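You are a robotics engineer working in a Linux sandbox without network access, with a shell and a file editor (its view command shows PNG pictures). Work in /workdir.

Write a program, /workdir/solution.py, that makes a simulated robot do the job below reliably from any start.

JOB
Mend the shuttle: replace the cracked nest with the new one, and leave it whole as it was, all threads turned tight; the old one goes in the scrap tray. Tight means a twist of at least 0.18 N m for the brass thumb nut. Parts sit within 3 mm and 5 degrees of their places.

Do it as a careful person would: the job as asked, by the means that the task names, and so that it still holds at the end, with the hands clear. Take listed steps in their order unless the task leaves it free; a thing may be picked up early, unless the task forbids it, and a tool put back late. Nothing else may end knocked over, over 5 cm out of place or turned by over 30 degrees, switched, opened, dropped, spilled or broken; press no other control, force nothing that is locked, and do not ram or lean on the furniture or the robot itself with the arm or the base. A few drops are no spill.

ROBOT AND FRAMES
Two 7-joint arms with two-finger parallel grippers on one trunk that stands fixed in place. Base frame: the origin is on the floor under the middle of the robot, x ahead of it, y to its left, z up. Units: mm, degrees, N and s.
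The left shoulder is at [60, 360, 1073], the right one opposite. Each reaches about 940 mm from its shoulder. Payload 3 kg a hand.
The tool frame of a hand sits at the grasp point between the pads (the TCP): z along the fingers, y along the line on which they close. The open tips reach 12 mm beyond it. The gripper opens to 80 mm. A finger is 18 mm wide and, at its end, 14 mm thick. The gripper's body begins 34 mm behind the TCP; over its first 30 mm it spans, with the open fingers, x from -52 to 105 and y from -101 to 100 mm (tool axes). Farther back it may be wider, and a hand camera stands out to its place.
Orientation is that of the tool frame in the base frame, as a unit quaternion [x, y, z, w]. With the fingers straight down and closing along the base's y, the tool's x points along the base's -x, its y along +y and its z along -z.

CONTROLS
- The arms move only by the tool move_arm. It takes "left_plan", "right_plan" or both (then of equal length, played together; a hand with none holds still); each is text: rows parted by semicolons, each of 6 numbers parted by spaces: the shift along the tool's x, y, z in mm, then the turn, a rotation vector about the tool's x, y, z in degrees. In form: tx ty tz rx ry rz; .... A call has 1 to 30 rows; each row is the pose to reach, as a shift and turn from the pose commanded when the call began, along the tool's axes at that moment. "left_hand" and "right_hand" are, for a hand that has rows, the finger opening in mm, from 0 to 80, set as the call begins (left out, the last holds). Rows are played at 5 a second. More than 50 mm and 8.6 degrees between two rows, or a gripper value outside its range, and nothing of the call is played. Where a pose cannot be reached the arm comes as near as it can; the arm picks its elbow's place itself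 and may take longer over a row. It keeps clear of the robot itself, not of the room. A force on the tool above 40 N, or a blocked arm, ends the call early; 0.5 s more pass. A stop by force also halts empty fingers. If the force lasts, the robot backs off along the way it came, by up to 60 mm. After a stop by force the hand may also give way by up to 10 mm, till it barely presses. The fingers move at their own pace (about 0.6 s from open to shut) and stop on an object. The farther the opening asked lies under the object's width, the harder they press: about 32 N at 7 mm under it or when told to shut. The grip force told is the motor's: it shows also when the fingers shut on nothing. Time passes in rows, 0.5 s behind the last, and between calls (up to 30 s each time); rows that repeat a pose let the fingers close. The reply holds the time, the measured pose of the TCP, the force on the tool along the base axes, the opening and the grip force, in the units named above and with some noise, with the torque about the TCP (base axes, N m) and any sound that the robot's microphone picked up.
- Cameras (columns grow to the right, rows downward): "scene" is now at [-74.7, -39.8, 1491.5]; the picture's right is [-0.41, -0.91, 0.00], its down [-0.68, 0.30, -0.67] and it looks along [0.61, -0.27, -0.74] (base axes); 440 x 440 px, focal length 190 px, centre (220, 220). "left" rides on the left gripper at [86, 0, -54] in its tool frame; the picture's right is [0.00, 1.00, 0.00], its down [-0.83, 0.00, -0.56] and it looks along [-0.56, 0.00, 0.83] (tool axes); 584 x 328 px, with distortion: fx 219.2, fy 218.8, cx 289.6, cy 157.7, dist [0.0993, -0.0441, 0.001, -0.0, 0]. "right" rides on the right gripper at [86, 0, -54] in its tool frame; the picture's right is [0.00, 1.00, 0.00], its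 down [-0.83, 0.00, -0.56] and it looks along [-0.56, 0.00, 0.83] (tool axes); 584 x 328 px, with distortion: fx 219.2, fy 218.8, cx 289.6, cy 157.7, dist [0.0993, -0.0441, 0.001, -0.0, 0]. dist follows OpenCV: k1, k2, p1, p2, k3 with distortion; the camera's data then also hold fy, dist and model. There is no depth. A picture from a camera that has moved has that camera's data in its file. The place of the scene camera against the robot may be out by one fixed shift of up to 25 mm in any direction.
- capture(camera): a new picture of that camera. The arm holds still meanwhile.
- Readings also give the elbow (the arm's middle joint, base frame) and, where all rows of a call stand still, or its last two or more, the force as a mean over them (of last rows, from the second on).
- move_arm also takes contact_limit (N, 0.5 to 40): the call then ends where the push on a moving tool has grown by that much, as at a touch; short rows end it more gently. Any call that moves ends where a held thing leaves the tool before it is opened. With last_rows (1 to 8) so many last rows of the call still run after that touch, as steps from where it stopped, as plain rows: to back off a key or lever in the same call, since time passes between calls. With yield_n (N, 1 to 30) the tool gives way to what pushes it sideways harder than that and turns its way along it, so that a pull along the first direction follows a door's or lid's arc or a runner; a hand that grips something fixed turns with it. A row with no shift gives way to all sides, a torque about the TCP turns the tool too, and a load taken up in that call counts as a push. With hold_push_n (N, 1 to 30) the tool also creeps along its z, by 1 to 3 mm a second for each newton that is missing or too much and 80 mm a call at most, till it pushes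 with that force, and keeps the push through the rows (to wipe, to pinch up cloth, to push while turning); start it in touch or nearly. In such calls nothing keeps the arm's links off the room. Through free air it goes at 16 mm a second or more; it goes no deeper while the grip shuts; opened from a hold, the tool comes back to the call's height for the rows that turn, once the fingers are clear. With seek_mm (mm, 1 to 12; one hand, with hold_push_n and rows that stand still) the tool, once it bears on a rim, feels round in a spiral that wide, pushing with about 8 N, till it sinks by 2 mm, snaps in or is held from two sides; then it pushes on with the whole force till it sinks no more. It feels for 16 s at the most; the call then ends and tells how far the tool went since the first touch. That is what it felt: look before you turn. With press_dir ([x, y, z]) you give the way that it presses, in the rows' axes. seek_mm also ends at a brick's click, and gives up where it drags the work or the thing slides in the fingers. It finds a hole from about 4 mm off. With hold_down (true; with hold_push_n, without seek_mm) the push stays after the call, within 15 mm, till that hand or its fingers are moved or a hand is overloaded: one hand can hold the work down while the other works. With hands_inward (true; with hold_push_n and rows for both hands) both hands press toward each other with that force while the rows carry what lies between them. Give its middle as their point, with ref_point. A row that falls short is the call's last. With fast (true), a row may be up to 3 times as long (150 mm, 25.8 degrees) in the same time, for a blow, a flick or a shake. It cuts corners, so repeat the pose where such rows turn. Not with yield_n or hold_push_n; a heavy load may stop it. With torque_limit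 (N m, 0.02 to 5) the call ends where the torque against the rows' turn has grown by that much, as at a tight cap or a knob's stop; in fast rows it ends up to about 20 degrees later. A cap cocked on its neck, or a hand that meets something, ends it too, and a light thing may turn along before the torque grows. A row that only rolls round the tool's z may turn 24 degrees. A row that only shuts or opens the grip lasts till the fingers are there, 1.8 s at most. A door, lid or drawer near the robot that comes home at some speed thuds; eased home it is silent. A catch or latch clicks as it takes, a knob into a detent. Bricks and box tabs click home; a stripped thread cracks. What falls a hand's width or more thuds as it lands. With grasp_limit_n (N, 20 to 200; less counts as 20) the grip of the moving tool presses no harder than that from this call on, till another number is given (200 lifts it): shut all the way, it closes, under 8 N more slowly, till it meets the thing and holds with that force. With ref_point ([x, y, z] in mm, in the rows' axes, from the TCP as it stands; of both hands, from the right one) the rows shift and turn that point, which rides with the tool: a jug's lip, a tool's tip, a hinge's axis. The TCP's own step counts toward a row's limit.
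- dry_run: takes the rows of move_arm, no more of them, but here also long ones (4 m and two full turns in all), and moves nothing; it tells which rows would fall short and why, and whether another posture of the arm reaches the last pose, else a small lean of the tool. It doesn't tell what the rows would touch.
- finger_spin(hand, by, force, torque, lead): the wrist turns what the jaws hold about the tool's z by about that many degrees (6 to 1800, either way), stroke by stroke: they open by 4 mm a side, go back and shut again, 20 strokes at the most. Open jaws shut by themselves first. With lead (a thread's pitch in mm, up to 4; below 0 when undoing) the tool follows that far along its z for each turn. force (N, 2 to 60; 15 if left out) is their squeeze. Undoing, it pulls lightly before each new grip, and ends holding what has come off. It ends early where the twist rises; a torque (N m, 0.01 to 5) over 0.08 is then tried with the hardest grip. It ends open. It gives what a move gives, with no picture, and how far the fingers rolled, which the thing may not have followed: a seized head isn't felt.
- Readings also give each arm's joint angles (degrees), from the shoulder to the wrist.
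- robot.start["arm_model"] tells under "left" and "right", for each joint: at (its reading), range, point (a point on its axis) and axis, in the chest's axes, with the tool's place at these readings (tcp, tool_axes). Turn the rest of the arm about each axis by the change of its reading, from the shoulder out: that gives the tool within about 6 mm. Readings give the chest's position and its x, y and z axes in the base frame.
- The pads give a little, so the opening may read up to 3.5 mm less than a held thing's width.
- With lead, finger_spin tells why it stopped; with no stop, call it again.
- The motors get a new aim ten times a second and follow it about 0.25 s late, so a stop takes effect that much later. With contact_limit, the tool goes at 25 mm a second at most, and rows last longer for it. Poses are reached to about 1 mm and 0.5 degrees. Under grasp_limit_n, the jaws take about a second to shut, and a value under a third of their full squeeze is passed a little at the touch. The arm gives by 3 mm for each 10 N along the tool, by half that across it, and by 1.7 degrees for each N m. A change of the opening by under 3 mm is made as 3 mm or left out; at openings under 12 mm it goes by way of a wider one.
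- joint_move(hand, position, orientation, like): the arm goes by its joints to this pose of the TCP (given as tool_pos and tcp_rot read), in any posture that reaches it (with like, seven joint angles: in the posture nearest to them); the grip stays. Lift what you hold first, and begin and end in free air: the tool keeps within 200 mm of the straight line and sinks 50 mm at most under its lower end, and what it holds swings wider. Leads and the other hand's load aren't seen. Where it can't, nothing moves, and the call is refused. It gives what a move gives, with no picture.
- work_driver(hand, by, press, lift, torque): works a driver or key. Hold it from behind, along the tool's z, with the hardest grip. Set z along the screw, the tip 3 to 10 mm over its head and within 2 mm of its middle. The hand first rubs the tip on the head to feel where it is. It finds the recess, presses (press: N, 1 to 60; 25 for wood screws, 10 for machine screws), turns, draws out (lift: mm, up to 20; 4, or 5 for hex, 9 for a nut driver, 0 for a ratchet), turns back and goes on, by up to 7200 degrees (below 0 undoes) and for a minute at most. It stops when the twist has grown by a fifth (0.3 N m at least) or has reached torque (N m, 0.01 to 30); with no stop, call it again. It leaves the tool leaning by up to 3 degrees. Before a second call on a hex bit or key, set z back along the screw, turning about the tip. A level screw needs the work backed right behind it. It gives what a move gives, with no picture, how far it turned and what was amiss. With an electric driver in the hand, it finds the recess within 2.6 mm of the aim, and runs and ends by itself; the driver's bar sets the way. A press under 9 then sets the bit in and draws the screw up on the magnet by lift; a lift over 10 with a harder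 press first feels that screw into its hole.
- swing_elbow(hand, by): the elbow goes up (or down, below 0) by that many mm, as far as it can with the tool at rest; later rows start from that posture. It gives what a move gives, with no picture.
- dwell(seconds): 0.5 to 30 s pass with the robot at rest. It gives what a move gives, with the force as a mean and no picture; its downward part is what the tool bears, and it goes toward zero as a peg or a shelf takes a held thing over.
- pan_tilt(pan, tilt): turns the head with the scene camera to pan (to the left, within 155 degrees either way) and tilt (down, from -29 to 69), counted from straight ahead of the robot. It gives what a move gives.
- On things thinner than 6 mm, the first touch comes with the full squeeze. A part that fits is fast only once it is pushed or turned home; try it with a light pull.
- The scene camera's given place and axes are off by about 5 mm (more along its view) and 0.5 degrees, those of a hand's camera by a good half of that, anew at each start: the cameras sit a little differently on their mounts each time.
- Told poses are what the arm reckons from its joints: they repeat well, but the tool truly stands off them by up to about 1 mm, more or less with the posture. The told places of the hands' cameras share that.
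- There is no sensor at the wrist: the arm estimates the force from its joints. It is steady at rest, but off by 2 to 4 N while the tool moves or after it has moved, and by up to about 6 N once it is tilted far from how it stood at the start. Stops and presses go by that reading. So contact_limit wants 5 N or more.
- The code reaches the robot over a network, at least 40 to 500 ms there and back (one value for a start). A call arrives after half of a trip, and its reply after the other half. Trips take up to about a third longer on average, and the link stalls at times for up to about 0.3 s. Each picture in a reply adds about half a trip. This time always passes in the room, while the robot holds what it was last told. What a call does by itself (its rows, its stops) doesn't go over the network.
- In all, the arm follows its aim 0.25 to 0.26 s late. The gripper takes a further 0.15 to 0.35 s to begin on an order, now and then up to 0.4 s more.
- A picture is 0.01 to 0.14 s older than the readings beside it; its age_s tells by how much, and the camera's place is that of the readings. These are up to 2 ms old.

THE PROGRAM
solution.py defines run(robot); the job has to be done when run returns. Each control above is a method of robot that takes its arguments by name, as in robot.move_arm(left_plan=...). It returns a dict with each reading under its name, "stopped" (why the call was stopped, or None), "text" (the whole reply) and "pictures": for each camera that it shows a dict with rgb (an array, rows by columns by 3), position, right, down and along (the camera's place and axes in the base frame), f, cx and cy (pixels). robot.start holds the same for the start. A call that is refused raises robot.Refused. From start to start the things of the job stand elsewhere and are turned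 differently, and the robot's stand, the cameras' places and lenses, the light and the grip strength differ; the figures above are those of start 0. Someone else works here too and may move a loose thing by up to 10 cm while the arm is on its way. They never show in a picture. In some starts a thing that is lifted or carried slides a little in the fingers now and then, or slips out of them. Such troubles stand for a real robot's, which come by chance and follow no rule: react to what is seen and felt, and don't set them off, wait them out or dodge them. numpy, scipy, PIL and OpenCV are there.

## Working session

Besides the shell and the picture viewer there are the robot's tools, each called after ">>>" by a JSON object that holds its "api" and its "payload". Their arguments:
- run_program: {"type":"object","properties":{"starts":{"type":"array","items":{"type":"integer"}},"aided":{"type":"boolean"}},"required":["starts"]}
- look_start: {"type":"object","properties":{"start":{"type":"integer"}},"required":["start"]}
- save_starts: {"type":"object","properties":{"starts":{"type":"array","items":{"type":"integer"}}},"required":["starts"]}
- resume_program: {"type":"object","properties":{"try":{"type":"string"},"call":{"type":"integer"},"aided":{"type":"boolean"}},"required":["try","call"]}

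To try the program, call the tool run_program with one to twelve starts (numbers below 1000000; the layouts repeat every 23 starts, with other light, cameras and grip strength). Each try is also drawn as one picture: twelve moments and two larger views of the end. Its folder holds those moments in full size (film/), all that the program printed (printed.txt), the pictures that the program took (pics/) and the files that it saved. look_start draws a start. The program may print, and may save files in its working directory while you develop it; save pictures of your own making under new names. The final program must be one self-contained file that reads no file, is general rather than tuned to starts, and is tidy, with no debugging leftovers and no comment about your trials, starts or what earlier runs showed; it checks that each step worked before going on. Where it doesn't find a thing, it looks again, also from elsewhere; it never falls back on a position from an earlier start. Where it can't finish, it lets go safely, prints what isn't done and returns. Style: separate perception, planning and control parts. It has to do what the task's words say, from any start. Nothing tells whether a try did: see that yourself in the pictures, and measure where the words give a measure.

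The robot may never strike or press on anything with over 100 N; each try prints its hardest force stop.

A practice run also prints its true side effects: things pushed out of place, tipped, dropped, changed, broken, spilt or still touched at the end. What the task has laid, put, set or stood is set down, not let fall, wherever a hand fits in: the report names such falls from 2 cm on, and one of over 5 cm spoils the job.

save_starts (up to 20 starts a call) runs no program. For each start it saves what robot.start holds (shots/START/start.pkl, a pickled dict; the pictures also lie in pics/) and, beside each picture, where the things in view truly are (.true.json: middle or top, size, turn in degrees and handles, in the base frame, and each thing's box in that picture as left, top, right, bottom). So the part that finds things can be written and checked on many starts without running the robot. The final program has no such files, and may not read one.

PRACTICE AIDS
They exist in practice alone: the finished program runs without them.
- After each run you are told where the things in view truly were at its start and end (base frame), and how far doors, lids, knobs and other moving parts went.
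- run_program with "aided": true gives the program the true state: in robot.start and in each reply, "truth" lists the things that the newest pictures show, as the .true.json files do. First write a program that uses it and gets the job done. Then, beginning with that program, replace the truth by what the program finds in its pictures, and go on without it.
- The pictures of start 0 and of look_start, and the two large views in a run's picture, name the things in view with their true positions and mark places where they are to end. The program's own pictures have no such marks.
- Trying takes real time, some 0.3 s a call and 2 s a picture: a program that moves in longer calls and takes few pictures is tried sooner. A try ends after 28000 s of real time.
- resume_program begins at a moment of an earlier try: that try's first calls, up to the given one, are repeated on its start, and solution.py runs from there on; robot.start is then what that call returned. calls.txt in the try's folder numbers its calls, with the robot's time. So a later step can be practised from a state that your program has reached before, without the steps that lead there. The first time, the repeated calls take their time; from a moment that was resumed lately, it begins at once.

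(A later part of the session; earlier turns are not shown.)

```bash
cd /workdir && cat dev/src/60_plan*
```

```text
# =============================================================================
# Planning: the arm's postures
# =============================================================================

class Chain:
    """The joints of an arm. The third one swings the elbow, and names the posture."""

    ELBOW, WRIST = 3, 4

    def __init__(self, start, side):
        model, chest = start['arm_model'][side], frame(start['chest position'], start['chest axes'])
        self.readings, self.ranges = np.array(model['at'], float), np.array(model['range'], float)
        self.points = carry(chest, model['point'])
        self.axes = np.array([chest[:3, :3] @ axis / np.linalg.norm(axis) for axis in model['axis']])
        self.tool = chest @ frame(model['tcp'], model['tool_axes'])
        self.shoulder = self.points[1]

    def forward(self, joints):
        """The tool's pose, and a point and the axis of each joint."""
        pose, points, axes = np.eye(4), [], []
        for point, axis, angle in zip(self.points, self.axes, joints - self.readings):
            points.append(carry(pose, point))
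            axes.append(pose[:3, :3] @ axis)
            pose = pose @ nudge([*point, *axis * angle]) @ shift(*-point)
        return pose @ self.tool, np.array(points), np.array(axes)

    def solve(self, joints, goal, swing=None):
        """The joints that reach a pose with the least change, or with the given swing; None if out of reach."""
        joints = np.array(joints, float)
        if swing is not None:
            joints[2] = swing
        for _ in range(20):
            tool, points, axes = self.forward(joints)
            miss = np.r_[(goal - tool)[:3, 3] / 300, cv2.Rodrigues(goal[:3, :3] @ tool[:3, :3].T)[0][:, 0]]
            if np.linalg.norm(miss) < 1e-4:
                return joints
            slopes = np.vstack([np.cross(axes, tool[:3, 3] - points).T / 300, axes.T])
            slopes[:, 2] *= swing is None
            step = slopes.T @ np.linalg.solve(slopes @ slopes.T + 1e-4 * np.eye(6), miss)
            joints += np.degrees(step) * min(1.0, 0.4 / np.abs(step).max())
        return None

    def usual(self, goal):
        """Joints with the elbow up from which to solve for a pose."""
        bearing = heading(goal[:3, 3] - self.shoulder)
        return np.array([bearing, 45, 0, 90, 0, 45, bearing - tool_angles(goal)[0]])

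    def spare(self, joints, room):
        """By about how many mm a posture keeps its distance from the room and from the joints' ends."""
        if joints is None:
            return -np.inf
        gaps = room.gap(self.forward(joints)[1][[self.ELBOW, self.WRIST]]) - (150, 85)
        ends = np.r_[joints - self.ranges[:, 0] - 6, self.ranges[:, 1] - 6 - joints, joints[3] - 45, 60 - abs(joints[2])]
        return min(gaps.min(), 5 * ends.min())

    def reaches(self, goal, room):
        swing = 0.17 * tool_angles(goal)[0] - 20
        joints = self.solve(self.usual(goal), goal, swing)
        return joints is not None and any(self.spare(self.solve(joints, goal, swing + more), room) > 0
                                          for more in (0, -15, 15, -30))

    def stretches_to(self, goal):
        """Whether the arm gets to a pose at all before its elbow is straight."""
        joints = self.solve(self.usual(goal), goal, 0.0)
        return joints is not None and joints[3] > 36

    def posture_for(self, joints, start, path, room):
        """A better posture in which to begin a path; None if the present one will do."""
        def least_spare(posture):
            least = 0.0
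            for pose in path:
                posture = None if posture is None else self.solve(posture, pose)
                least = min(least, self.spare(posture, room))
            return least

        best, best_spare = None, least_spare(joints) + 3
        for change in (-12, 12, -24, 24, -36, 36):
            if best_spare >= 0:
                break
            other = self.solve(joints, start, joints[2] + change)
            if self.spare(other, room) >= min(0.0, self.spare(joints, room)) and least_spare(other) > best_spare:
                best, best_spare = other, least_spare(other)
        return best


# =============================================================================
# Planning: grasps, places and routes
# =============================================================================

Grasp = collections.namedtuple('Grasp', 'tool hold opening width margin')

PLAY = 12.0             # how much wider than a part the fingers open to let it go
RISE = 3.0              # how far above a part's middle the TCP holds it
STROKE = (-100, 120)    # the widest turn of the hand on a nut


class Planner:
    """Chooses tool poses that the arm reaches and at which the hand is clear.

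    Goals are functions that list, for a part's shape and its pose in the hand,
    the tool poses at which it could be let go, the best first.
    """

    MARGINS = (12.0, 5.0)
    FINGER_MARGIN = 2.2

    def __init__(self, chain, scene):
        self.chain, self.scene = chain, scene
        self.blocked = []    # grasps on the way to which the hand met something

    @staticmethod
    @functools.lru_cache
    def finger_points(opening):
        return np.vstack([carry(finger.pose, FINGER.surface) for finger in fingers_at(opening)])

    def gap(self, points, without=None):
        """The least distance of the points from the bench and the things on it."""
        bench = self.scene.room.bench
        low = points[points[:, 2] < bench + 125]
        return min(points[:, 2].min() - bench,
                   *(thing.gap(low).min(initial=np.inf) for thing in self.scene.things(without)))

    def clear(self, tool, opening, margin, without=None):
        return all(self.scene.room.gap(points).min() >= margin and self.gap(points, without) >= least
                   for body, least in ((PALM.corners, margin), (self.finger_points(opening), self.FINGER_MARGIN),
                                       (PALM.surface, margin)) for points in [carry(tool, body)])

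    @staticmethod
    def handy(tool):
        yaw, lean, roll = tool_angles(tool)
        return -115 <= yaw <= 190 and -50 <= lean <= 55 and abs(roll) <= 30

    def fits(self, tool, opening, margin, without=None):
        return (self.handy(tool) and self.clear(tool, opening, margin, without)
                and self.chain.reaches(tool, self.scene.room))

    # ----- grasps

    @staticmethod
    def grips(thing):
        """The ways to close on a part: its pose (of those that look alike), the closing axis, its width there."""
        if thing.shape is NUT:
            axis = thing.pose[:3, 2]
            across = np.cross(axis, [1, 0, 0] if abs(axis[2]) > 0.95 else [0, 0, 1])
            across /= np.linalg.norm(across)
            first = frame(thing.at, [np.cross(across, axis), across, axis])
            return [(pose, pose[:3, 1], NUT_WIDTH) for pose in (first @ turn('z', spin) for spin in range(0, 360, 15))]
        poses = [thing.pose, thing.pose @ turn('z', 180)]
        return ([(pose, pose[:3, 1], NEST_WIDTH) for pose in poses]
                + [(thing.pose, side * thing.pose[:3, 2], 2 * NEST_DROP) for side in (1, -1)])

    def grasps(self, thing, yaw_now):
        """All grasps of a part, the plainest first. A twisted one turns the part as the fingers shut."""
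        long = thing.shape is NEST
        choices = []
        for (pose, closing, width), offset, rise, lean, twist, cramped in itertools.product(
                [grip for grip in self.grips(thing) if abs(grip[1][2]) < 0.45],
                (0, -12, 12, -24, 24, -36, 36) if long else [0],
                (RISE, 6, 9, 12, 15) if long else (RISE, 4.5, 6, 9, 11.5),
                (0, 10, -10, 20, -20, -30, 30, 40, 48),
                (0, 14, -14, 28, -28, 42, -42) if long else [0],
                (False, True)):
            yaw = (heading(closing) - 90 + twist - LOWEST_YAW) % 360 + LOWEST_YAW
            cost = (abs(lean) / 8 + abs(twist) / 3 + abs(offset) / 8 + rise / 2 + 3 * cramped + 20 * abs(closing[2])
                    + abs(yaw - yaw_now) / 150 + max(0, abs(yaw - 10) - 100) / 15)
            choices.append((cost, pose, closing, width, offset, rise, lean, twist, cramped))
        for _, pose, closing, width, offset, rise, lean, twist, cramped in sorted(choices, key=lambda c: c[0]):
            at = carry(pose, [offset, 0, 0]) + [0, 0, rise]
            square = tool_pose(at, heading(closing) - 90, 0, -np.degrees(np.arcsin(closing[2]))) @ turn('y', lean)
            across = width / np.cos(np.radians(twist)) + 18 * np.tan(np.radians(abs(twist)))
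            yield Grasp(spun(square, twist, at), inverse(square) @ pose,
                        min(round(across + (10 if cramped else 17)), OPEN), width, self.MARGINS[cramped])

    def grasp(self, name, goals, yaw_now):
        """The plainest grasp of a part from which it can be brought to a goal; None if there is none."""
        thing, room = self.scene.parts[name], self.scene.room
        for grasp in self.grasps(thing, yaw_now):
            if (any(distance(grasp.tool, tool) < 5 and angle_between(grasp.tool, tool) < 8 for tool in self.blocked)
                    or not any(map(self.handy, goals(thing.shape, grasp.hold)))
                    or not self.fits(grasp.tool, grasp.opening, grasp.margin)):
                continue
            turned = grasp.tool @ grasp.hold
            body = carry(turned, thing.shape.surface)
            if abs(turned[:3, 0] @ thing.pose[:3, 0]) < 0.99 and thing.shape is NEST and (
                    room.gap(body).min() < 2 or self.gap(body, name) < -1):
                continue
            if self.release(name, grasp.hold, grasp.width, goals) is not None:
                return grasp
        return None

    def release(self, name, hold, width, goals):
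        """The best tool pose at which to let go a part that is held so; None if there is none."""
        return next((tool for margin in self.MARGINS for tool in goals(KINDS[name].shape, hold)
                     if self.fits(tool, round(width + PLAY), margin, name)), None)

    # ----- goals

    def spare_round(self, name, points):
        """How much bare mat would be left round a part at each of these points."""
        gaps = [thing.gap(points + [0, 0, 6]) for thing in self.scene.things(name)]
        radius = np.linalg.norm(KINDS[name].shape.corners[:, :2], axis=1).max()
        return np.min([self.scene.room.bare_radius(points), *gaps], axis=0) - radius

    def spots(self, name, near):
        """A few bare places on the mat for a part, each with room for the hand."""
        room = self.scene.room
        points = room.grid[::3, ::3, 0].reshape(-1, 3)
        spare = self.spare_round(name, points)
        cost = (np.linalg.norm(points - near, axis=1) + 6 * np.maximum(0, 50 - spare)
                + 6 * np.maximum(0, 140 - room.wall_gap(points)) + 6 * np.maximum(0, 140 - room.gap(points + [0, 0, 60]))
                + 6 * np.maximum(0, np.linalg.norm((points - self.chain.shoulder)[:, :2], axis=1) - 720))
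        chosen = []
        for point in points[np.argsort(cost)][spare[np.argsort(cost)] > 8]:
            if len(chosen) < 5 and all(np.linalg.norm(point - other) > 40 for other in chosen):
                chosen.append(point)
        return chosen

    def on_bench(self, name, near, upright=True):
        """Goals on the bare mat: upright, or else tipped by a quarter turn, from where it can be righted."""
        slack = (0, 6, -6, 12, -12, 20, -20) if name in NUTS else (0, 4, -4, 8, -8)
        tips = slack if upright else [side * 90 + more for more in slack for side in (1, -1)]
        spots, yaw_now = self.spots(name, near[:3, 3]), tool_angles(near)[0]
        yaws = sorted(range(-90, 121, 30), key=lambda yaw: abs(yaw - yaw_now))

        def goals(shape, hold):
            for tip in tips:
                tool = above(turn('y', tip) @ inverse(hold), -Thing(shape, turn('y', tip)).lowest())
                tool = turn('z', -tool_angles(tool)[0]) @ tool
                if self.handy(tool) and carry(tool, PALM.corners)[:, 2].min() > self.MARGINS[-1]:
                    yield from (shift(*spot) @ turn('z', yaw) @ tool for spot in spots
                                if self.spare_round(name, spot[None])[0] > 5 for yaw in yaws)
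        return goals

    def in_tray(self, shape, hold):
        """Goals for a nest flat on the tray's floor."""
        tray = self.scene.parts['tray'].pose @ shift(z=TRAY_FLOOR)
        for rest in OLD_KIND.rests[:4]:
            if (rest @ inverse(hold))[2, 2] < -0.6:
                tools = [tray @ shift(x) @ turn('z', end + skew) @ rest @ inverse(hold)
                         for x, skew in ((0, 0), (-13, 0), (13, 0), (0, 15), (0, -15)) for end in (0, 180)]
                yield from sorted(tools, key=lambda tool: abs(tool_angles(tool)[0] - 10) > 95)

    def on_studs(self, shape, hold):
        """Goals for a nest on the shuttle; it has to be held squarely and near its middle to be pushed home."""
        if abs(hold[0, 3]) < 16 and hold[2, 2] < -0.92 and abs(hold[1, 0]) < 0.025:
            tools = [self.scene.seat('new nest') @ turn('z', end) @ inverse(hold) for end in (0, 180)]
            yield from sorted(tools, key=lambda tool: abs(tool_angles(tool)[0] - 10))

    def on_thread(self, name):
        """Goals for a nut, held straight, at the beginning of its stud's thread and of a stroke."""
        yaw = self.stroke(name)[1]

        def goals(shape, hold):
            if abs(hold[0, 3]) < 3.5 and -1 < hold[2, 3] < 8 and hold[2, 2] < -0.99:
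                place = self.scene.seat(name)[:3, 3] + [0, 0, THREAD]
                yield shift(*place) @ turn('z', yaw - tool_angles(inverse(hold))[0]) @ inverse(hold)
        return goals

    def stroke(self, name):
        """The widest range of yaw in which the hand can turn a nut."""
        place = self.scene.seat(name)[:3, 3] + [0, 0, RISE + 1]
        runs = itertools.groupby(range(STROKE[0], STROKE[1] + 1, 10), lambda yaw: self.clear(
            tool_pose(place, yaw), NUT_WIDTH + PLAY, self.MARGINS[-1], name))
        yaws = max((list(run) for clear, run in runs if clear), key=len, default=[0])
        return yaws[0], yaws[-1]

    def viewpoints(self, place, height):
        """Tool poses at a height over the bench from which the camera looks at a place, each from another side."""
        for yaws in ((0, 15, -15), (55, 40, 70), (-55, -40, -70), (105, 120, 90), (-100, -90), (165, 150, 180)):
            for lean, yaw in itertools.product((0, -15, 15, 30), yaws):
                tool = tool_pose((0, 0, self.scene.room.bench + height), yaw, lean)
                eye = tool @ CAMERA_SEAT
                aim = eye[:3, 3] + eye[:3, 2] * (place[2] - eye[2, 3]) / eye[2, 2]
                tool = shift(*place - aim) @ tool
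                if self.fits(tool, OPEN, self.MARGINS[0]):
                    yield tool
                    break

    # ----- routes

    def route(self, start, goal, opening):
        """The corners of a clear way between two tool poses: up, across and down; None if there is none."""
        scene, room = self.scene, self.scene.room
        body = [PALM.surface, self.finger_points(round(opening))]
        if scene.held:
            body.append(carry(scene.hold, KINDS[scene.held].shape.surface))
        body = np.vstack(body)

        def raised(tool, level):
            return above(tool, max(0.0, room.bench + level - carry(tool, body)[:, 2].min()))

        def off_wall(tool, least):
            return shift(*room.wall[:3] * max(0.0, least - room.wall_gap(tool[:3, 3]))) @ tool

        def clear(tool):
            points = carry(tool, body)
            return room.gap(points).min() >= room_margin and self.gap(points) >= 5

        def ways(level, least):
            """Turning on the way, or only at its end, or only at its beginning."""
            first, last = raised(start, level), raised(goal, level)
            a, b = off_wall(first, least), off_wall(last, least)
            across = shift(*(b - a)[:3, 3])
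            for middle in ([], [raised(across @ a, level)], [raised(inverse(across) @ b, level)]):
                yield [first, a, *middle, b, last]

        room_margin = min(11.0, *(room.wall_gap(carry(tool, body)).min() for tool in (start, goal))) - 1
        for level, least in itertools.product(range(72 if scene.missing else 48, 260, 12), (0, 150)):
            for corners in ways(level, least):
                legs = [leg for leg in itertools.pairwise(corners) if not np.allclose(*leg)]
                if (all(clear(tool) for leg in legs for tool in glide(*leg, 10, 5))
                        and all(self.chain.stretches_to(tool) for leg in legs for tool in glide(*leg, 45, 12))):
                    return corners + [goal]
        return None
```

```bash
cd /workdir && cat dev/src/70_arm*
```

```text
# =============================================================================
# Control: one arm
# =============================================================================

class Trouble(Exception):
    """A step did not work out."""


class Arm:
    """Moves an arm through poses in the base frame; `aim` is the pose that it was last told to hold."""

    ROWS = 20

    def __init__(self, robot, side):
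        self.robot, self.side, self.reply = robot, side, robot.start
        self.aim = self.pose
        self.camera_offsets = []

    def read(self, name):
        return np.array(self.reply[f'{self.side}_{name}'], float)

    @property
    def pose(self):
        return frame(self.read('tool_pos'), Rotation.from_quat(self.read('tcp_rot')).as_matrix().T)

    @property
    def yaw(self):
        return tool_angles(self.aim)[0]

    @property
    def width(self):
        return float(self.read('width'))

    def _call(self, control, **arguments):
        try:
            self.reply = getattr(self.robot, control)(**arguments)
        except self.robot.Refused as refusal:
            raise Trouble(f'{control} was refused: {refusal}') from refusal
        return self.reply['stopped']

    def _send(self, rows, opening, limits):
        """Play rows in one call, and work out where that leaves the aim; gives why the call stopped, if it did."""
        arguments = {f'{self.side}_plan': '; '.join(' '.join(f'{value:.3f}' for value in row) for row in rows)}
        if opening is not None:
            arguments[f'{self.side}_hand'] = float(opening)
        told = self.aim @ nudge(rows[-1])
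        stopped = self._call('move_arm', **arguments, **limits)
        miss = self._row(told, self.pose)
        strayed = np.linalg.norm(miss[:3]) > 5 or np.linalg.norm(miss[3:]) > 4
        if strayed and not stopped and 'hold_push_n' not in limits:
            stopped = 'the arm fell short of its aim'
        self.aim = self.pose if stopped or 'hold_push_n' in limits else told @ nudge(0.4 * miss)
        return stopped

    @staticmethod
    def _row(start, pose):
        step = inverse(start) @ pose
        return np.r_[step[:3, 3], Rotation.from_matrix(step[:3, :3]).as_rotvec(degrees=True)]

    def play(self, poses, opening=None, **limits):
        """Move through the poses; gives why the arm stopped early, or None."""
        for first in range(0, len(poses), self.ROWS):
            stopped = self._send([self._row(self.aim, pose) for pose in poses[first:first + self.ROWS]],
                                 None if first else opening, limits)
            if stopped:
                return stopped
        return None

    def roll(self, degrees, pace=24.0, lead=0.0, opening=None, **limits):
        """Roll about the tool's z, clockwise seen from behind, going forward by the lead for each turn."""
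        count = max(1, int(np.ceil(abs(degrees) / pace)))
        angles = np.linspace(0, degrees, count + 1)[opening is None:]
        return self._send([np.array([0, 0, lead * angle / 360, 0, 0, angle]) for angle in angles], opening, limits)

    def set_fingers(self, opening):
        return self._send([np.zeros(6)], opening, {})

    def change_posture(self, joints):
        stopped = self._call('joint_move', hand=self.side, position=self.aim[:3, 3].tolist(),
                             orientation=Rotation.from_matrix(self.aim[:3, :3]).as_quat().tolist(), like=joints.tolist())
        if stopped:
            self.aim = self.pose
        return stopped

    def view(self, camera):
        picture = self.robot.capture(camera=self.side)['pictures'][self.side]
        tool = frame(picture['position'], [picture[axis] for axis in ('right', 'down', 'along')]) @ inverse(CAMERA_SEAT)
        self.camera_offsets.append(self.pose[:3, 3] - tool[:3, 3])
        return View(picture, shift(*np.mean(self.camera_offsets, axis=0)) @ tool, self.width, camera)
```

```bash
cd /workdir && cat dev/src/80_job*
```

```text
# =============================================================================
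# Control: looking, picking up and setting down
# =============================================================================

HOVER = 55.0

# Tool poses from the arm's shoulder that overlook the bench, and where the idle hand waits.
LOOKOUTS = [tool_pose((580, 190, -70)), tool_pose((580, -10, -70)), tool_pose((680, 90, -120), lean=10),
            tool_pose((520, 330, -40), 25), tool_pose((460, 40, 0), lean=10)]
WAITING = tool_pose((420, -60, -23))


class Worker:
    """The right arm, with what it knows of the scene. Each skill checks its outcome and raises Trouble."""

    def __init__(self, robot):
        self.arm, self.chain = Arm(robot, 'right'), Chain(robot.start, 'right')
        self.scene = Scene()
        self.planner = Planner(self.chain, self.scene)

    # ----- moving

    def checked(self, stopped, touch_expected=False):
        """Pass on why a call stopped, unless the held part is gone or the arm met something unforeseen."""
        name = self.scene.held
        if name and (self.arm.width < 8 or 'left the tool' in (stopped or '')):
            self.scene.lose(name, self.arm.pose[:3, 3])
            raise Trouble(f'the {name} slipped out of the fingers')
        if stopped and not touch_expected:
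            raise Trouble(stopped)
        return stopped

    def move(self, poses, opening=None, **limits):
        self.checked(self.arm.play(poses, opening, **limits))

    def feel(self, poses, force):
        """Move till something bears with this force; gives whether it did."""
        return bool(self.checked(self.arm.play(poses, contact_limit=force), touch_expected=True))

    def travel(self, goal, opening=None, then=()):
        """Go to a pose by a clear route, in a posture that also suits the poses that follow."""
        self.loosen()
        corners = self.planner.route(self.arm.aim, goal, max(self.arm.width, opening or 0))
        if corners is None:
            raise Trouble('there is no clear way for the hand')
        path = []
        for a, b in itertools.pairwise(corners):
            if not np.allclose(a, b):
                path += [a] + glide(a, b, 22 if self.scene.held else 45)
        if distance(self.arm.aim, corners[0]) > 2:
            self.move(glide(self.arm.aim, corners[0], 22))
        posture = self.chain.posture_for(self.arm.read('joint angles'), corners[0], [*path, *then], self.scene.room)
        if posture is not None:
            self.checked(self.arm.change_posture(posture))
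        self.move(path[1:] + [goal], opening)

    def line_up(self, tool, opening=None):
        """Bring the tool exactly to a pose close by."""
        for _ in range(4):
            self.move(glide(self.arm.aim, tool), opening)
            if distance(self.arm.pose, tool) < 0.4 and angle_between(self.arm.pose, tool) < 0.5:
                return

    def rise(self, height):
        start = self.arm.pose
        self.move(glide(start, above(start, height)), contact_limit=15)

    def loosen(self):
        """Open the fingers a little if they press on something that is not to be carried."""
        if not self.scene.held and self.arm.read('grasp_force') > 5:
            self.checked(self.arm.set_fingers(min(self.arm.width + PLAY, OPEN)))

    def shut(self, width, tool=None):
        """Close the fingers, at a pose close by if one is given, on something of this width."""
        self.move([self.arm.aim if tool is None else tool] * 2, 0)
        for _ in range(3):
            if self.arm.read('grasp_force') < 12 or self.arm.width > width + 2:
                self.checked(self.arm.set_fingers(0))
        if not width - 4 < self.arm.width < width + 2:
            raise Trouble(f'the fingers shut to {self.arm.width:.0f} mm, not on something of {width:.0f} mm')

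    # ----- looking

    def glance(self):
        view = self.arm.view(self.scene.camera)
        self.scene.observe(view)
        return view

    def look(self):
        """Take a picture; all parts have to be accounted for after it."""
        view = self.glance()
        for name in self.scene.missing:
            raise Trouble(f'the {name} is not where it was')
        return view

    def survey(self):
        """Find the shuttle from above the bench, then measure it and map the room from closer by."""
        scene, views, shuttle = self.scene, [], None
        for lookout in LOOKOUTS:
            self.move(glide(self.arm.aim, shift(*self.chain.shoulder) @ lookout), OPEN)
            views.append(self.arm.view(scene.camera))
            if len(views) == 2:
                seat_camera(views, scene.camera)
            if len(views) >= 3 and (shuttle := find_shuttle(views[-3:], AS_FOUND.values())) is not None:
                break
        else:
            raise Trouble('the shuttle cannot be found')
        for offset, yaw in (((0, 0, 130), 0), ((-20, 10, 150), 60)):
            self.move(glide(self.arm.aim, tool_pose(shuttle[:3, 3] + offset, yaw)))
            views.append(self.arm.view(scene.camera))
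        scene.set_up(views, shuttle)
        while scene.missing:
            views.append(self.hunt(next(iter(scene.missing))))
        scene.map_room(views)

    def hunt(self, name):
        """Look for a missing part, first where it was last seen and then all over the mat; gives the last view."""
        scene, examined = self.scene, []
        places = [(scene.missing[name], 150, 2)] + [
            (scene.shuttle.at + (x, y, 0), 200, 3) for x, y in ((-60, 0), (-60, -160), (-40, 200), (100, -90), (100, 120))]
        for place, height, sides in places:
            for tool in itertools.islice(self.planner.viewpoints(place, height), sides):
                self.travel(tool, None if scene.held else OPEN)
                view = self.glance()
                if name not in scene.missing:
                    return view
                search = scene.search(name, [view])
                hint, grade = best_of([search.anywhere(), search.anywhere(free=True)])
                if grade > POSSIBLE and sum(np.linalg.norm(hint.at - other) < 30 for other in examined) < 2:
                    examined.append(hint.at)
                    if self.examine(name, hint.at):
                        return view
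        raise Trouble(f'the {name} cannot be found')

    def examine(self, name, place):
        """Look closely from several sides at what may be a missing part; gives whether it is."""
        views = []
        for tool in itertools.islice(self.planner.viewpoints(place, 100 if name in NUTS else 130), 3):
            self.travel(tool)
            views.append(self.glance())
            if name not in self.scene.missing:
                return True
        return bool(views) and self.scene.identify(name, views, place)

    # ----- picking up

    def ways_to_bench(self, name):
        return [self.planner.on_bench(name, self.arm.aim, upright) for upright in (True, False)]

    def fetch(self, name, goals):
        """Get a part into the hand so that it can reach a goal, if need be by setting it down elsewhere first."""
        for _ in range(5):
            if not self.scene.held:
                self.pick_up(name, goals)
            if self.planner.release(name, self.scene.hold, self.arm.width, goals) is not None:
                return
            self.set_aside()
        raise Trouble(f'the {name} cannot be taken the right way')

    def pick_up(self, name, goals=None):
        scene = self.scene
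        choices = ([goals] if goals else []) + self.ways_to_bench(name)
        for attempt in range(5):
            grasp = next(filter(None, (self.planner.grasp(name, choice, self.arm.yaw) for choice in choices)), None)
            if grasp is None:
                raise Trouble(f'there is no room to grasp the {name}')
            hover = above(grasp.tool, HOVER)
            if attempt and distance(hover, self.arm.aim) < 15 and angle_between(hover, self.arm.aim) < 20:
                break
            self.travel(hover, grasp.opening, [grasp.tool])
            self.look()
        else:
            raise Trouble(f'the {name} does not stay in its place')

        expected = scene.parts[name].pose
        self.move(glide(self.arm.aim, hover), grasp.opening)
        if self.feel(glide(hover, grasp.tool), 8):
            self.planner.blocked.append(grasp.tool)
            raise Trouble(f'the hand met something on its way down to the {name}')
        self.look()
        if distance(scene.parts[name].pose, expected) > 4:
            raise Trouble(f'the {name} has moved')
        self.shut(grasp.width)
        scene.take(name, grasp.hold)
        self.rise(HOVER)
        self.look()

    # ----- setting down

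    def carry_over(self, goals, height, then=lambda tool: [tool]):
        """Bring the held part over a goal and see how it sits in the fingers; gives the tool pose for letting go."""
        name = self.scene.held
        for attempt in range(5):
            tool = self.planner.release(name, self.scene.hold, self.arm.width, goals)
            if tool is None:
                raise Trouble(f'the {name} cannot be set down as it is held')
            hover = above(tool, height)
            if attempt and distance(hover, self.arm.aim) < 4 and angle_between(hover, self.arm.aim) < 4:
                return tool
            self.travel(hover, then=then(tool))
            self.look()
        raise Trouble(f'the {name} does not stay still in the fingers')

    def touch_down(self, tool):
        """Lower the held part to about this pose till it bears; gives how far above the pose that was."""
        gentle = [above(tool, z) for z in np.arange(6, -8, -1.5) if tool[2, 3] + z < self.arm.aim[2, 3]]
        if not self.feel(glide(self.arm.aim, gentle[0]) + gentle[1:], 6):
            raise Trouble(f'nothing bears the {self.scene.held}')
        return self.arm.pose[2, 3] - tool[2, 3]

    def let_go(self, tool, mounted=False):
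        self.scene.put(tool @ self.scene.hold, mounted)
        self.loosen()
        self.rise(HOVER)

    def set_down(self, goals):
        tool = self.carry_over(goals, 48)
        self.move(glide(self.arm.aim, above(tool, 48)))
        if self.touch_down(tool) > 10:
            raise Trouble(f'something is under the {self.scene.held}')
        self.let_go(tool)
        self.look()

    def set_aside(self):
        """Set the held part down on the mat, upright if the hold allows it."""
        name = self.scene.held
        for goals in self.ways_to_bench(name):
            if self.planner.release(name, self.scene.hold, self.arm.width, goals) is not None:
                return self.set_down(goals)
        return self.lay_down()

    def lay_down(self):
        """Lower the held part straight down onto whatever is there, and let it go."""
        start, name = self.arm.aim, self.scene.held
        depth = start[2, 3] - self.scene.room.bench
        self.feel([above(start, -z) for z in np.arange(2, depth, 2)], 6)
        self.let_go(self.arm.pose)
        self.scene.lose(name, start[:3, 3])

    def back_off(self):
        """After trouble: let go of whatever is fast, and rise clear of the things on the bench."""
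        scene, start = self.scene, self.arm.pose
        height = scene.room.bench + 80 - start[2, 3]
        if scene.held and height > 0 and self.feel([above(start, z) for z in np.arange(2, height + 2, 2)], 12):
            name = scene.held
            scene.put(self.arm.pose @ scene.hold, mounted=name in NUTS)
            if name not in NUTS or np.linalg.norm((scene.parts[name].pose - scene.seat(name))[:2, 3]) > 5:
                scene.lose(name, start[:3, 3])
        self.loosen()
        if not scene.held and height > 0:
            self.rise(height)


# =============================================================================
# Control: the job
# =============================================================================

TIGHT = 0.18    # N m


class Mending(Worker):
    """Takes the steps that the state of the scene calls for, so that one that fails is simply taken again."""

    def __init__(self, robot):
        super().__init__(robot)
        self.tight = set()
        self.inspected = False

    # ----- nuts

    def reach_nut(self, name, yaw, sweep):
        """Bring the open fingers round a nut on its stud; gives the place for the TCP."""
        def place():
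            return self.scene.parts[name].at + [0, 0, RISE + 0.3]

        if np.linalg.norm(self.arm.aim[:3, 3] - place()) > 8:
            self.travel(tool_pose(place() + [0, 0, 40], yaw), NUT_WIDTH + PLAY + 5,
                        glide(tool_pose(place(), yaw), tool_pose(place(), yaw + sweep)))
            self.gauge(name, self.look())
            self.line_up(tool_pose(place() + [0, 0, 40], yaw))
            self.move([tool_pose(place(), yaw)], contact_limit=8)
        return place()

    def gauge(self, name, view):
        """How far a part on the studs is above its seat, as a view shows it."""
        height = self.scene.gauge(name, view)
        if height is None:
            self.scene.lose(name, self.scene.seat(name)[:3, 3])
            raise Trouble(f'the {name} is not on the shuttle')
        return height

    def turn_nut(self, name, place, start, end, **manner):
        """Grip a nut anew at one yaw and turn it to another; `place` follows it. Gives whether it held back."""
        if abs(self.arm.yaw - start) > 2 or self.arm.read('grasp_force') > 5:
            self.checked(self.arm.roll(self.arm.yaw - start, opening=NUT_WIDTH + PLAY))
        self.shut(NUT_WIDTH, tool_pose(place, start))
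        self.centre(place)
        stopped = self.checked(self.arm.roll(start - end, lead=PITCH, **manner), 'torque_limit' in manner)
        self.centre(place)
        place[2] = self.scene.screw(name, start - self.arm.yaw) + RISE + 0.3
        return bool(stopped)

    def centre(self, place):
        """The jaws pull the hand onto the nut's axis along the line on which they close."""
        closing = self.arm.pose[:2, 1]
        place[:2] += closing * ((self.arm.pose[:2, 3] - place[:2]) @ closing)

    @staticmethod
    def strokes(sweep):
        """More strokes of this many degrees than the whole thread needs."""
        return int((THREAD + 3) / PITCH * 360 / max(sweep, 60))

    def comes_free(self):
        """Pull lightly at the held nut."""
        start = self.arm.pose
        fast = self.feel([above(start, z) for z in range(1, 9)], 6)
        if fast:
            self.move([start])
        return not fast

    def unscrew(self, name):
        scene = self.scene
        low, high = self.planner.stroke(name)
        place = self.reach_nut(name, low, high - low)
        for _ in range(self.strokes(high - low)):
            self.turn_nut(name, place, low, high)
            nut = scene.parts[name].pose
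            if nut[2, 3] - scene.seat(name)[2, 3] > THREAD - 1.5:
                scene.take(name, shift(z=RISE) @ turn('y', 180))
                if self.comes_free():
                    self.rise(10)
                    self.look()
                    return self.set_aside()
                scene.put(nut, mounted=True)
        raise Trouble(f'the {name} does not come off')

    def park(self, name):
        if not self.scene.held:
            self.pick_up(name)
        self.set_aside()

    def start_thread(self, name):
        scene, goals = self.scene, self.planner.on_thread(name)
        low, high = self.planner.stroke(name)

        def stroke(tool):
            return [spun(tool, -angle, (tool @ scene.hold)[:3, 3]) for angle in range(8, high - low + 1, 8)]

        self.fetch(name, goals)
        for attempt in range(3):
            tool = self.carry_over(goals, 12, stroke)
            self.line_up(above(tool, 10))
            self.touch_down(tool)
            if attempt:
                self.seek()
            self.move(stroke(self.arm.aim), hold_push_n=5)
            if not self.comes_free():
                scene.put(above(scene.seat(name), THREAD), mounted=True)
                scene.screw(name, high - low)
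                return
        raise Trouble(f'the {name} does not take the thread')

    def seek(self):
        """Feel round for the studs' holes."""
        self.checked(self.arm.play([self.arm.aim] * 2, hold_push_n=8, seek_mm=4), touch_expected=True)

    def tighten(self, name):
        scene = self.scene
        low, high = self.planner.stroke(name)
        place = self.reach_nut(name, high, low - high)
        for _ in range(self.strokes(high - low)):
            held_back = self.turn_nut(name, place, high, low, torque_limit=0.3)
            down = scene.parts[name].at[2] - scene.seat(name)[2, 3] < 0.1
            if (held_back or down) and self.nip_up(name, place, low, high):
                break
        else:
            raise Trouble(f'the {name} does not get tight')
        self.loosen()
        self.rise(45)
        if self.gauge(name, self.look()) > 2:
            raise Trouble(f'the {name} is tight but not down on the nest')
        self.tight.add(name)

    def nip_up(self, name, place, low, high):
        """Turn a nut on till the pads slide on it, and try it slowly with the twist; gives whether it bore that twice."""
        start = min(high, (low + high) / 2 + 48)
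        for _ in range(2):
            self.turn_nut(name, place, start, max(low, start - 96), torque_limit=3 * TIGHT)
            if not self.turn_nut(name, place, start, start - 12, pace=1.5, torque_limit=1.15 * TIGHT):
                return False
        return True

    # ----- nests

    def scrap(self, name):
        self.fetch(name, self.planner.in_tray)
        self.set_down(self.planner.in_tray)
        if not self.scene.in_tray(name):
            raise Trouble(f'the {name} is not in the tray')

    def fit(self, name):
        self.fetch(name, self.planner.on_studs)
        height = STUD_TOP - PLATE_TOP + 8
        tool = self.carry_over(self.planner.on_studs, height)
        self.line_up(above(tool, height - 2))
        if self.touch_down(tool) > 2.5:
            self.seek()
            if self.touch_down(above(self.arm.aim, tool[2, 3] - self.arm.aim[2, 3])) > 2.5:
                raise Trouble(f'the {name} does not go down over the studs')
        self.let_go(tool, mounted=True)
        if self.gauge(name, self.look()) > 2:
            self.scene.lose(name, tool[:3, 3])
            raise Trouble(f'the {name} is not down on the plate')

    # ----- the whole

    def inspect(self, _):
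        """A last look at the tray and at the shuttle."""
        for place, height in ((self.scene.parts['tray'].at, 150), (self.scene.seat('new nest')[:3, 3], 120)):
            for tool in itertools.islice(self.planner.viewpoints(place, height), 1):
                self.travel(tool, OPEN)
            view = self.look()
        for name in ('new nest', *NUTS):
            if self.gauge(name, view) > 2:
                self.tight.discard(name)
        self.inspected = True

    def due_steps(self):
        """The steps that can be taken now, each with the part that it is about, the most pressing first."""
        scene = self.scene
        nuts = sorted((nut for nut in NUTS if nut not in scene.missing), key=lambda nut: nut != scene.held)
        yield from ((self.hunt, name) for name in scene.missing)
        if 'new nest' not in scene.mounted:
            for nut in nuts:
                if nut in scene.mounted:
                    yield self.unscrew, nut
                elif nut == scene.held or scene.in_the_way(nut):
                    yield self.park, nut
            if scene.mounted & set(NUTS):
                return
        if not scene.in_tray('old nest') and not {'old nest', 'tray'} & set(scene.missing):
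            yield self.scrap, 'old nest'
        if 'new nest' in scene.mounted:
            yield from ((self.tighten if nut in scene.mounted else self.start_thread, nut)
                        for nut in sorted(nuts, key=lambda nut: nut not in scene.mounted) if nut not in self.tight)
        elif 'old nest' not in scene.mounted and 'new nest' not in scene.missing:
            yield self.fit, 'new nest'
        if not self.inspected and not self.undone():
            yield self.inspect, None

    def work(self):
        self.survey()
        failures = collections.Counter()
        for _ in range(100):
            steps = [due for due in self.due_steps() if failures[due] < (2 if due[0] == self.hunt else 8)]
            if not steps:
                return
            step, name = steps[0]
            try:
                if self.scene.held and step != self.hunt and (self.scene.held != name or failures[step, name] % 2):
                    self.set_aside()
                step(name)
            except Trouble as trouble:
                print(f'Trouble: {trouble}')
                failures[step, name] += 1
                with contextlib.suppress(Trouble):
                    self.back_off()

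    def withdraw(self):
        """Set down what is still held, and take the hand away."""
        if self.scene.room:
            self.back_off()
            if self.scene.held:
                self.set_aside()
            self.travel(shift(*self.chain.shoulder) @ LOOKOUTS[0], OPEN)

    def undone(self):
        done = {'the old nest is not in the scrap tray': self.scene.in_tray('old nest'),
                'the new nest is not on the shuttle': 'new nest' in self.scene.mounted,
                **{f'the {nut} is not tight on the new nest': nut in self.tight for nut in NUTS}}
        return [text for text, is_done in done.items() if not is_done]


def clear_left_arm(robot):
    arm = Arm(robot, 'left')
    arm.play(glide(arm.aim, shift(*Chain(robot.start, 'left').shoulder) @ WAITING))


def run(robot):
    job = Mending(robot)
    for stage in (functools.partial(clear_left_arm, robot), job.work, job.withdraw):
        try:
            stage()
        except Trouble as trouble:
            print(f'Stopped: {trouble}')
    undone = job.undone()
    print('Not done: ' + '; '.join(undone) if undone else 'The shuttle is mended.')
```

```bash
cd /workdir && cat dev/debug.py && cat dev/shot.py && cat dev/lg.sh && cat tmp/t20.py && cat tmp/t21.py && cat dev/build.py && ls runs | tail -30
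```

```text
# ---------------------------------------------------------------- practice logging (not part of the final program)
import pickle as _pickle, time as _time, traceback as _tb, builtins as _b
_LOG, _SHOTS, _NOW = [], [], {'t': 0.0, 'n': 0, 'truth': None}
np.set_printoptions(precision=1, suppress=True, linewidth=250)
def _log(*a): _LOG.append('%6.1f #%d ' % (_NOW['t'], _NOW['n']) + ' '.join(map(str, a)))
def print(*a):
    _log('PRINT', *a); _b.print('%.0fs #%d' % (_NOW['t'], _NOW['n']), *[str(x)[:170] for x in a])
def _p(pose): return '%s %s' % (pose[:3, 3], tool_angles(pose))
def _t(pose): return '%s h%.1f t%.1f' % (pose[:3, 3], heading(pose[:, 0]), tilt_of(pose))
class _Robot:
    def __init__(s, r): s._r, s.start, s.Refused = r, r.start, r.Refused
    def __getattr__(s, name):
        def call(**kw):
            try: rep = getattr(s._r, name)(**kw)
            except s.Refused as e:
                _log('REFUSED', name, e); raise
            _NOW['n'] += 1; _NOW['t'] = rep.get('time', _NOW['t'])
            if rep.get('truth'): _NOW['truth'] = rep['truth']
            if name != 'capture':
                k = {a: (b.count(';') + 1 if a.endswith('plan') else b) for a, b in kw.items() if a not in ('position', 'orientation', 'like', 'hand')}
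                skip = ('left_', 'right_', 'chest', 'head pan', 'time', 'right joints', 'left joints')
                extra = ' | '.join(l for l in rep['text'].split('\n') if not l.startswith(skip))
                P = frame(rep['right_tool_pos'], Rotation.from_quat(rep['right_tcp_rot']).as_matrix().T)
                _log('  ', name[:5], ' '.join('%s=%s' % (a.replace('right_', ''), round(b, 2)) for a, b in k.items()), '->', _p(P), 'w', rep['right_width'], 'g', rep['right_grasp_force'],
                     'F', rep['right_contact_force'], 'Tz', rep['right_torque'][2], 'j3,4', rep['right_joint angles'][2:4], 'ey', rep['right_elbow'][1], extra[:160])
            return rep
        return call
def _wrap(cls, name, show=None, before=False):
    f = getattr(cls, name)
    def g(self, *a, **k):
        if before: _log(name.upper(), *[x for x in a if isinstance(x, (str, int, float))])
        t0 = _time.process_time(); r = f(self, *a, **k)
        if show: _log('   .', name, show(self, r, *a), '(%.1fs)' % (_time.process_time() - t0))
        return r
    g.__name__ = name
    setattr(cls, name, g)
def _sight(self, r, *a): return '%s %.2f %s' % (self.kind.colour, r.grade, r.thing and _t(r.thing.pose))
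for _n in ('survey', 'hunt', 'examine', 'pick_up', 'set_down', 'set_aside', 'lay_down', 'back_off'): _wrap(Worker, _n, before=True)
for _n in ('unscrew', 'park', 'start_thread', 'tighten', 'nip_up', 'scrap', 'fit', 'inspect', 'withdraw', 'seek'): _wrap(Mending, _n, before=True)
_wrap(Worker, 'touch_down', lambda s, r, *a: '%.1f' % r)
_wrap(Scene, 'gauge', lambda s, r, *a: '%s %s' % (a[0], r if r is None else round(r, 1)))
_wrap(Scene, 'identify', lambda s, r, *a: '%s %s' % (a[0], r and _t(s.parts[a[0]].pose)))
_wrap(Planner, 'grasp', lambda s, r, *a: r and '%s %s off %s op %d' % (a[0], _p(r.tool), r.hold[:3, 3], r.opening))
_wrap(Search, 'anywhere', _sight)
_wrap(Search, 'in_hand', lambda s, r, *a: '%.2f %s axis %s' % (r.grade, (inverse(s.views[-1].tool) @ r.thing.pose)[:3, 3], (inverse(s.views[-1].tool) @ r.thing.pose)[:3, 2] * 57.3))
_GR = []
_refine, _anywhere = Search.refine, Search.anywhere
def _refine2(self, pose, free=False):
    r = _refine(self, pose, free)
    if not getattr(self, 'inner', False): _GR.append('%s %.2f' % (self.kind.colour, r.grade))
    return r
def _anywhere2(self, *a, **k):
    self.inner = True
    try: return _anywhere(self, *a, **k)
    finally: self.inner = False
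Search.refine, Search.anywhere = _refine2, _anywhere2
_fit_shuttle = fit_shuttle
def fit_shuttle(views, pose, *a, **k):
    r = _fit_shuttle(views, pose, *a, **k)
    if len(views) == 1: _GR.append('shuttle %.2f %s' % (r[1], _t(r[0])))
    return r
def _snap(s, view):
    _SHOTS.append(dict(n=_NOW['n'], tool=view.tool, opening=view.opening, error=s.camera.error, cast=s.camera.cast, shuttle=s.shuttle.pose,
                       parts={n: t.pose for n, t in s.parts.items()}, mounted=set(s.mounted), held=s.held, hold=s.hold, missing=dict(s.missing)))
    out = ', '.join(_GR); _GR.clear()
    if _NOW['truth']:
        names = {'tray': 'scrap tray', 'old nest': 'cracked nest', 'new nest': 'new nest'}
        est = {n: t.pose for n, t in s.parts.items()}
        if s.held: est[s.held] = view.tool @ s.hold
        for n, pose in est.items():
            c = carry(pose, [0, 0, 20 if n == 'tray' else -3 if n in NUTS else 0])
            tr = [np.array(t['centre']) for t in _NOW['truth'] if t['name'] == names.get(n, 'brass thumb nut') and 'centre' in t]
            if tr:
                e = min((c - t for t in tr), key=np.linalg.norm)
                if np.abs(e).max() > 1.3 and (n not in NUTS or len(tr) == 2 or np.abs(e).max() < 30): out += ' ERR %s %s' % (n, e)
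    return out
_wrap(Scene, 'observe', lambda s, r, view: _snap(s, view))
_wrap(Scene, 'set_up', lambda s, r, views, _: _snap(s, views[-1]) + ' ' + _t(s.shuttle.pose) + ' ' + str({n: _t(t.pose) for n, t in s.parts.items()}))
_init = Mending.__init__
def _init2(self, robot): _init(self, robot); _NOW['job'] = self
Mending.__init__ = _init2
_run = run
def run(robot):
    try: _run(_Robot(robot))
    except Exception:
        _b.print(_tb.format_exc()); _log(_tb.format_exc())
    finally:
        open('log.txt', 'w').write('\n'.join(_LOG) + '\n')
        room = _NOW['job'].scene.room
        room = room and {k: (v.astype(np.float16) if k == 'gaps' else v) for k, v in room.__dict__.items() if k != 'grid'}
        _pickle.dump(dict(shots=_SHOTS, room=room, start={k: v for k, v in robot.start.items() if k != 'pictures'}), open('shots.pkl', 'wb'))
exec(open('/workdir/dev/load.py').read())
import json
def shots(run):
    d=pickle.load(open(f'/workdir/runs/{run}/shots.pkl','rb'))
    fs=sorted(glob.glob(f'/workdir/runs/{run}/pics/*_right.json'))
    room=Room.__new__(Room); room.__dict__=dict(d['room']); room.gaps=room.gaps.astype(np.float32)
    return d,fs,room
_C={}
def shot(run,n,before=False):
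    """scene (after or before picture n) and its view"""
    if run not in _C: _C[run]=shots(run)
    d,fs,room=_C[run]
    k=[s['n'] for s in d['shots']].index(n); s=d['shots'][k]; q=d['shots'][k-1] if before else s
    best=None
    eye=(s['tool']@CAMERA_SEAT)
    cands=[(np.linalg.norm(np.array(json.load(open(f))['position'])-eye[:3,3]),f) for f in fs]
    near=[f for e,f in cands if e<1.0]
    f=near[0] if len(near)==1 else fs[len(fs)-len(d['shots'])+k] if fs[len(fs)-len(d['shots'])+k] in near else min(cands)[1]
    j=json.load(open(f)); j['rgb']=cv2.imread(f[:-5]+'.png')[:,:,::-1]
    sc=Scene(); sc.camera.error,sc.camera.cast=s['error'],s['cast']; sc.room=room
    sc.shuttle=Thing(SHUTTLE,q['shuttle']); sc.parts={m:Thing(KINDS[m].shape,p) for m,p in q['parts'].items()}
    sc.mounted,sc.held,sc.hold,sc.missing=set(q['mounted']),q['held'],q['hold'],dict(q['missing'])
    return sc,View(j,s['tool'],s['opening'],sc.camera)
def planner(run,sc):
    d,_,room=_C[run]
    if not hasattr(room,'grid'):
        room.grid=room.origin + room.CELL * np.moveaxis(np.indices((115, 160, 56)), 0, -1)
    return Planner(Chain(d['start'],'right'),sc)
def show(run,ns,out='tmp/m0.png',cols=2,S=2,scale=.7):
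    ims=[]
    for n in ns:
        sc,v=shot(run,n); th=list(sc.parts.values())+([Thing(KINDS[sc.held].shape,v.tool@sc.hold)] if sc.held else [])
        ims.append(draw(v,th,S=S))
    mont(ims,out,cols=cols,scale=scale,rot=False)
#!/bin/bash
# usage: lg.sh run from to [width]
awk -v a=$2 -v b=$3 '{n=substr($2,2)+0} n>=a && n<=b' /workdir/runs/$1/log.txt | sed -E 's/ +/ /g; s/j3,4 \[[^]]*\] ey [-0-9.]+//; s/\([0-9.]+s\)//; s/stopped in row ([0-9]+) \(right hand\):/STOP r\1/; s/; the commanded.*//; s/ERR tray \[[^]]*\]//; s/move_ plan=/m/' | cut -c1-${4:-190}
exec(open('/workdir/dev/shot.py').read())
for run in sys.argv[1:]:
    d,_,_=shots(run); prev=None
    for s in d['shots']:
        if s['held']:
            sc,v=shot(run,s['n'])
            if prev is None or prev[0]!=s['held']: prev=(s['held'],s['hold'])
            t0=time.time(); th,g=sc.search(sc.held,[v]).in_hand(v.tool@prev[1]); h=inverse(v.tool)@th.pose
            print(run[4:],s['n'],s['held'][:7],'g %.2f'%g,h[:3,3].round(1),(h[:3,2]*57.3).round(1),'skew %.1f'%(h[1,0]*57.3),'was',s['hold'][:3,3].round(1),'%.1fs'%(time.time()-t0))
            if g>LIKELY: prev=(s['held'],h)
        else: prev=None
exec(open('/workdir/dev/shot.py').read())
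run='022_start4'
d,_,_=shots(run); n=d['shots'][-1]['n']; sc,v=shot(run,n); P=planner(run,sc)
goals=P.on_bench('new nest',v.tool); tool=P.release('new nest',sc.hold,40,goals); print(v.tool[:3,3],tool_angles(v.tool),tool[:3,3],tool_angles(tool))
for t in glide(above(v.tool,18),above(tool,70),45,12):
    j=P.chain.solve(P.chain.usual(t),t,0.0); print(t[:3,3],tool_angles(t),j)
print(P.route(v.tool,above(tool,48),40))
import glob,sys
src=''.join(open(f).read() for f in sorted(glob.glob('/workdir/dev/src/*.py')))
extra=''.join('\n\n'+open('/workdir/dev/'+n+'.py').read() for n in sys.argv[1:])
open('/workdir/solution.py','w').write(src+extra)
print(len(src.splitlines()),'lines',sys.argv[1:])
011_start0
012_start0
013_start0
014_start1
014_start4
015_start0
015_start10
015_start11
015_start12
015_start15
015_start17
015_start19
015_start3
015_start6
015_start9
016_start0
017_start0
018_start0
019_start0
020_start0
021_start11
021_start15
021_start4
021_start9
022_start10
022_start15
022_start17
022_start4
022_start5
022_start9
```

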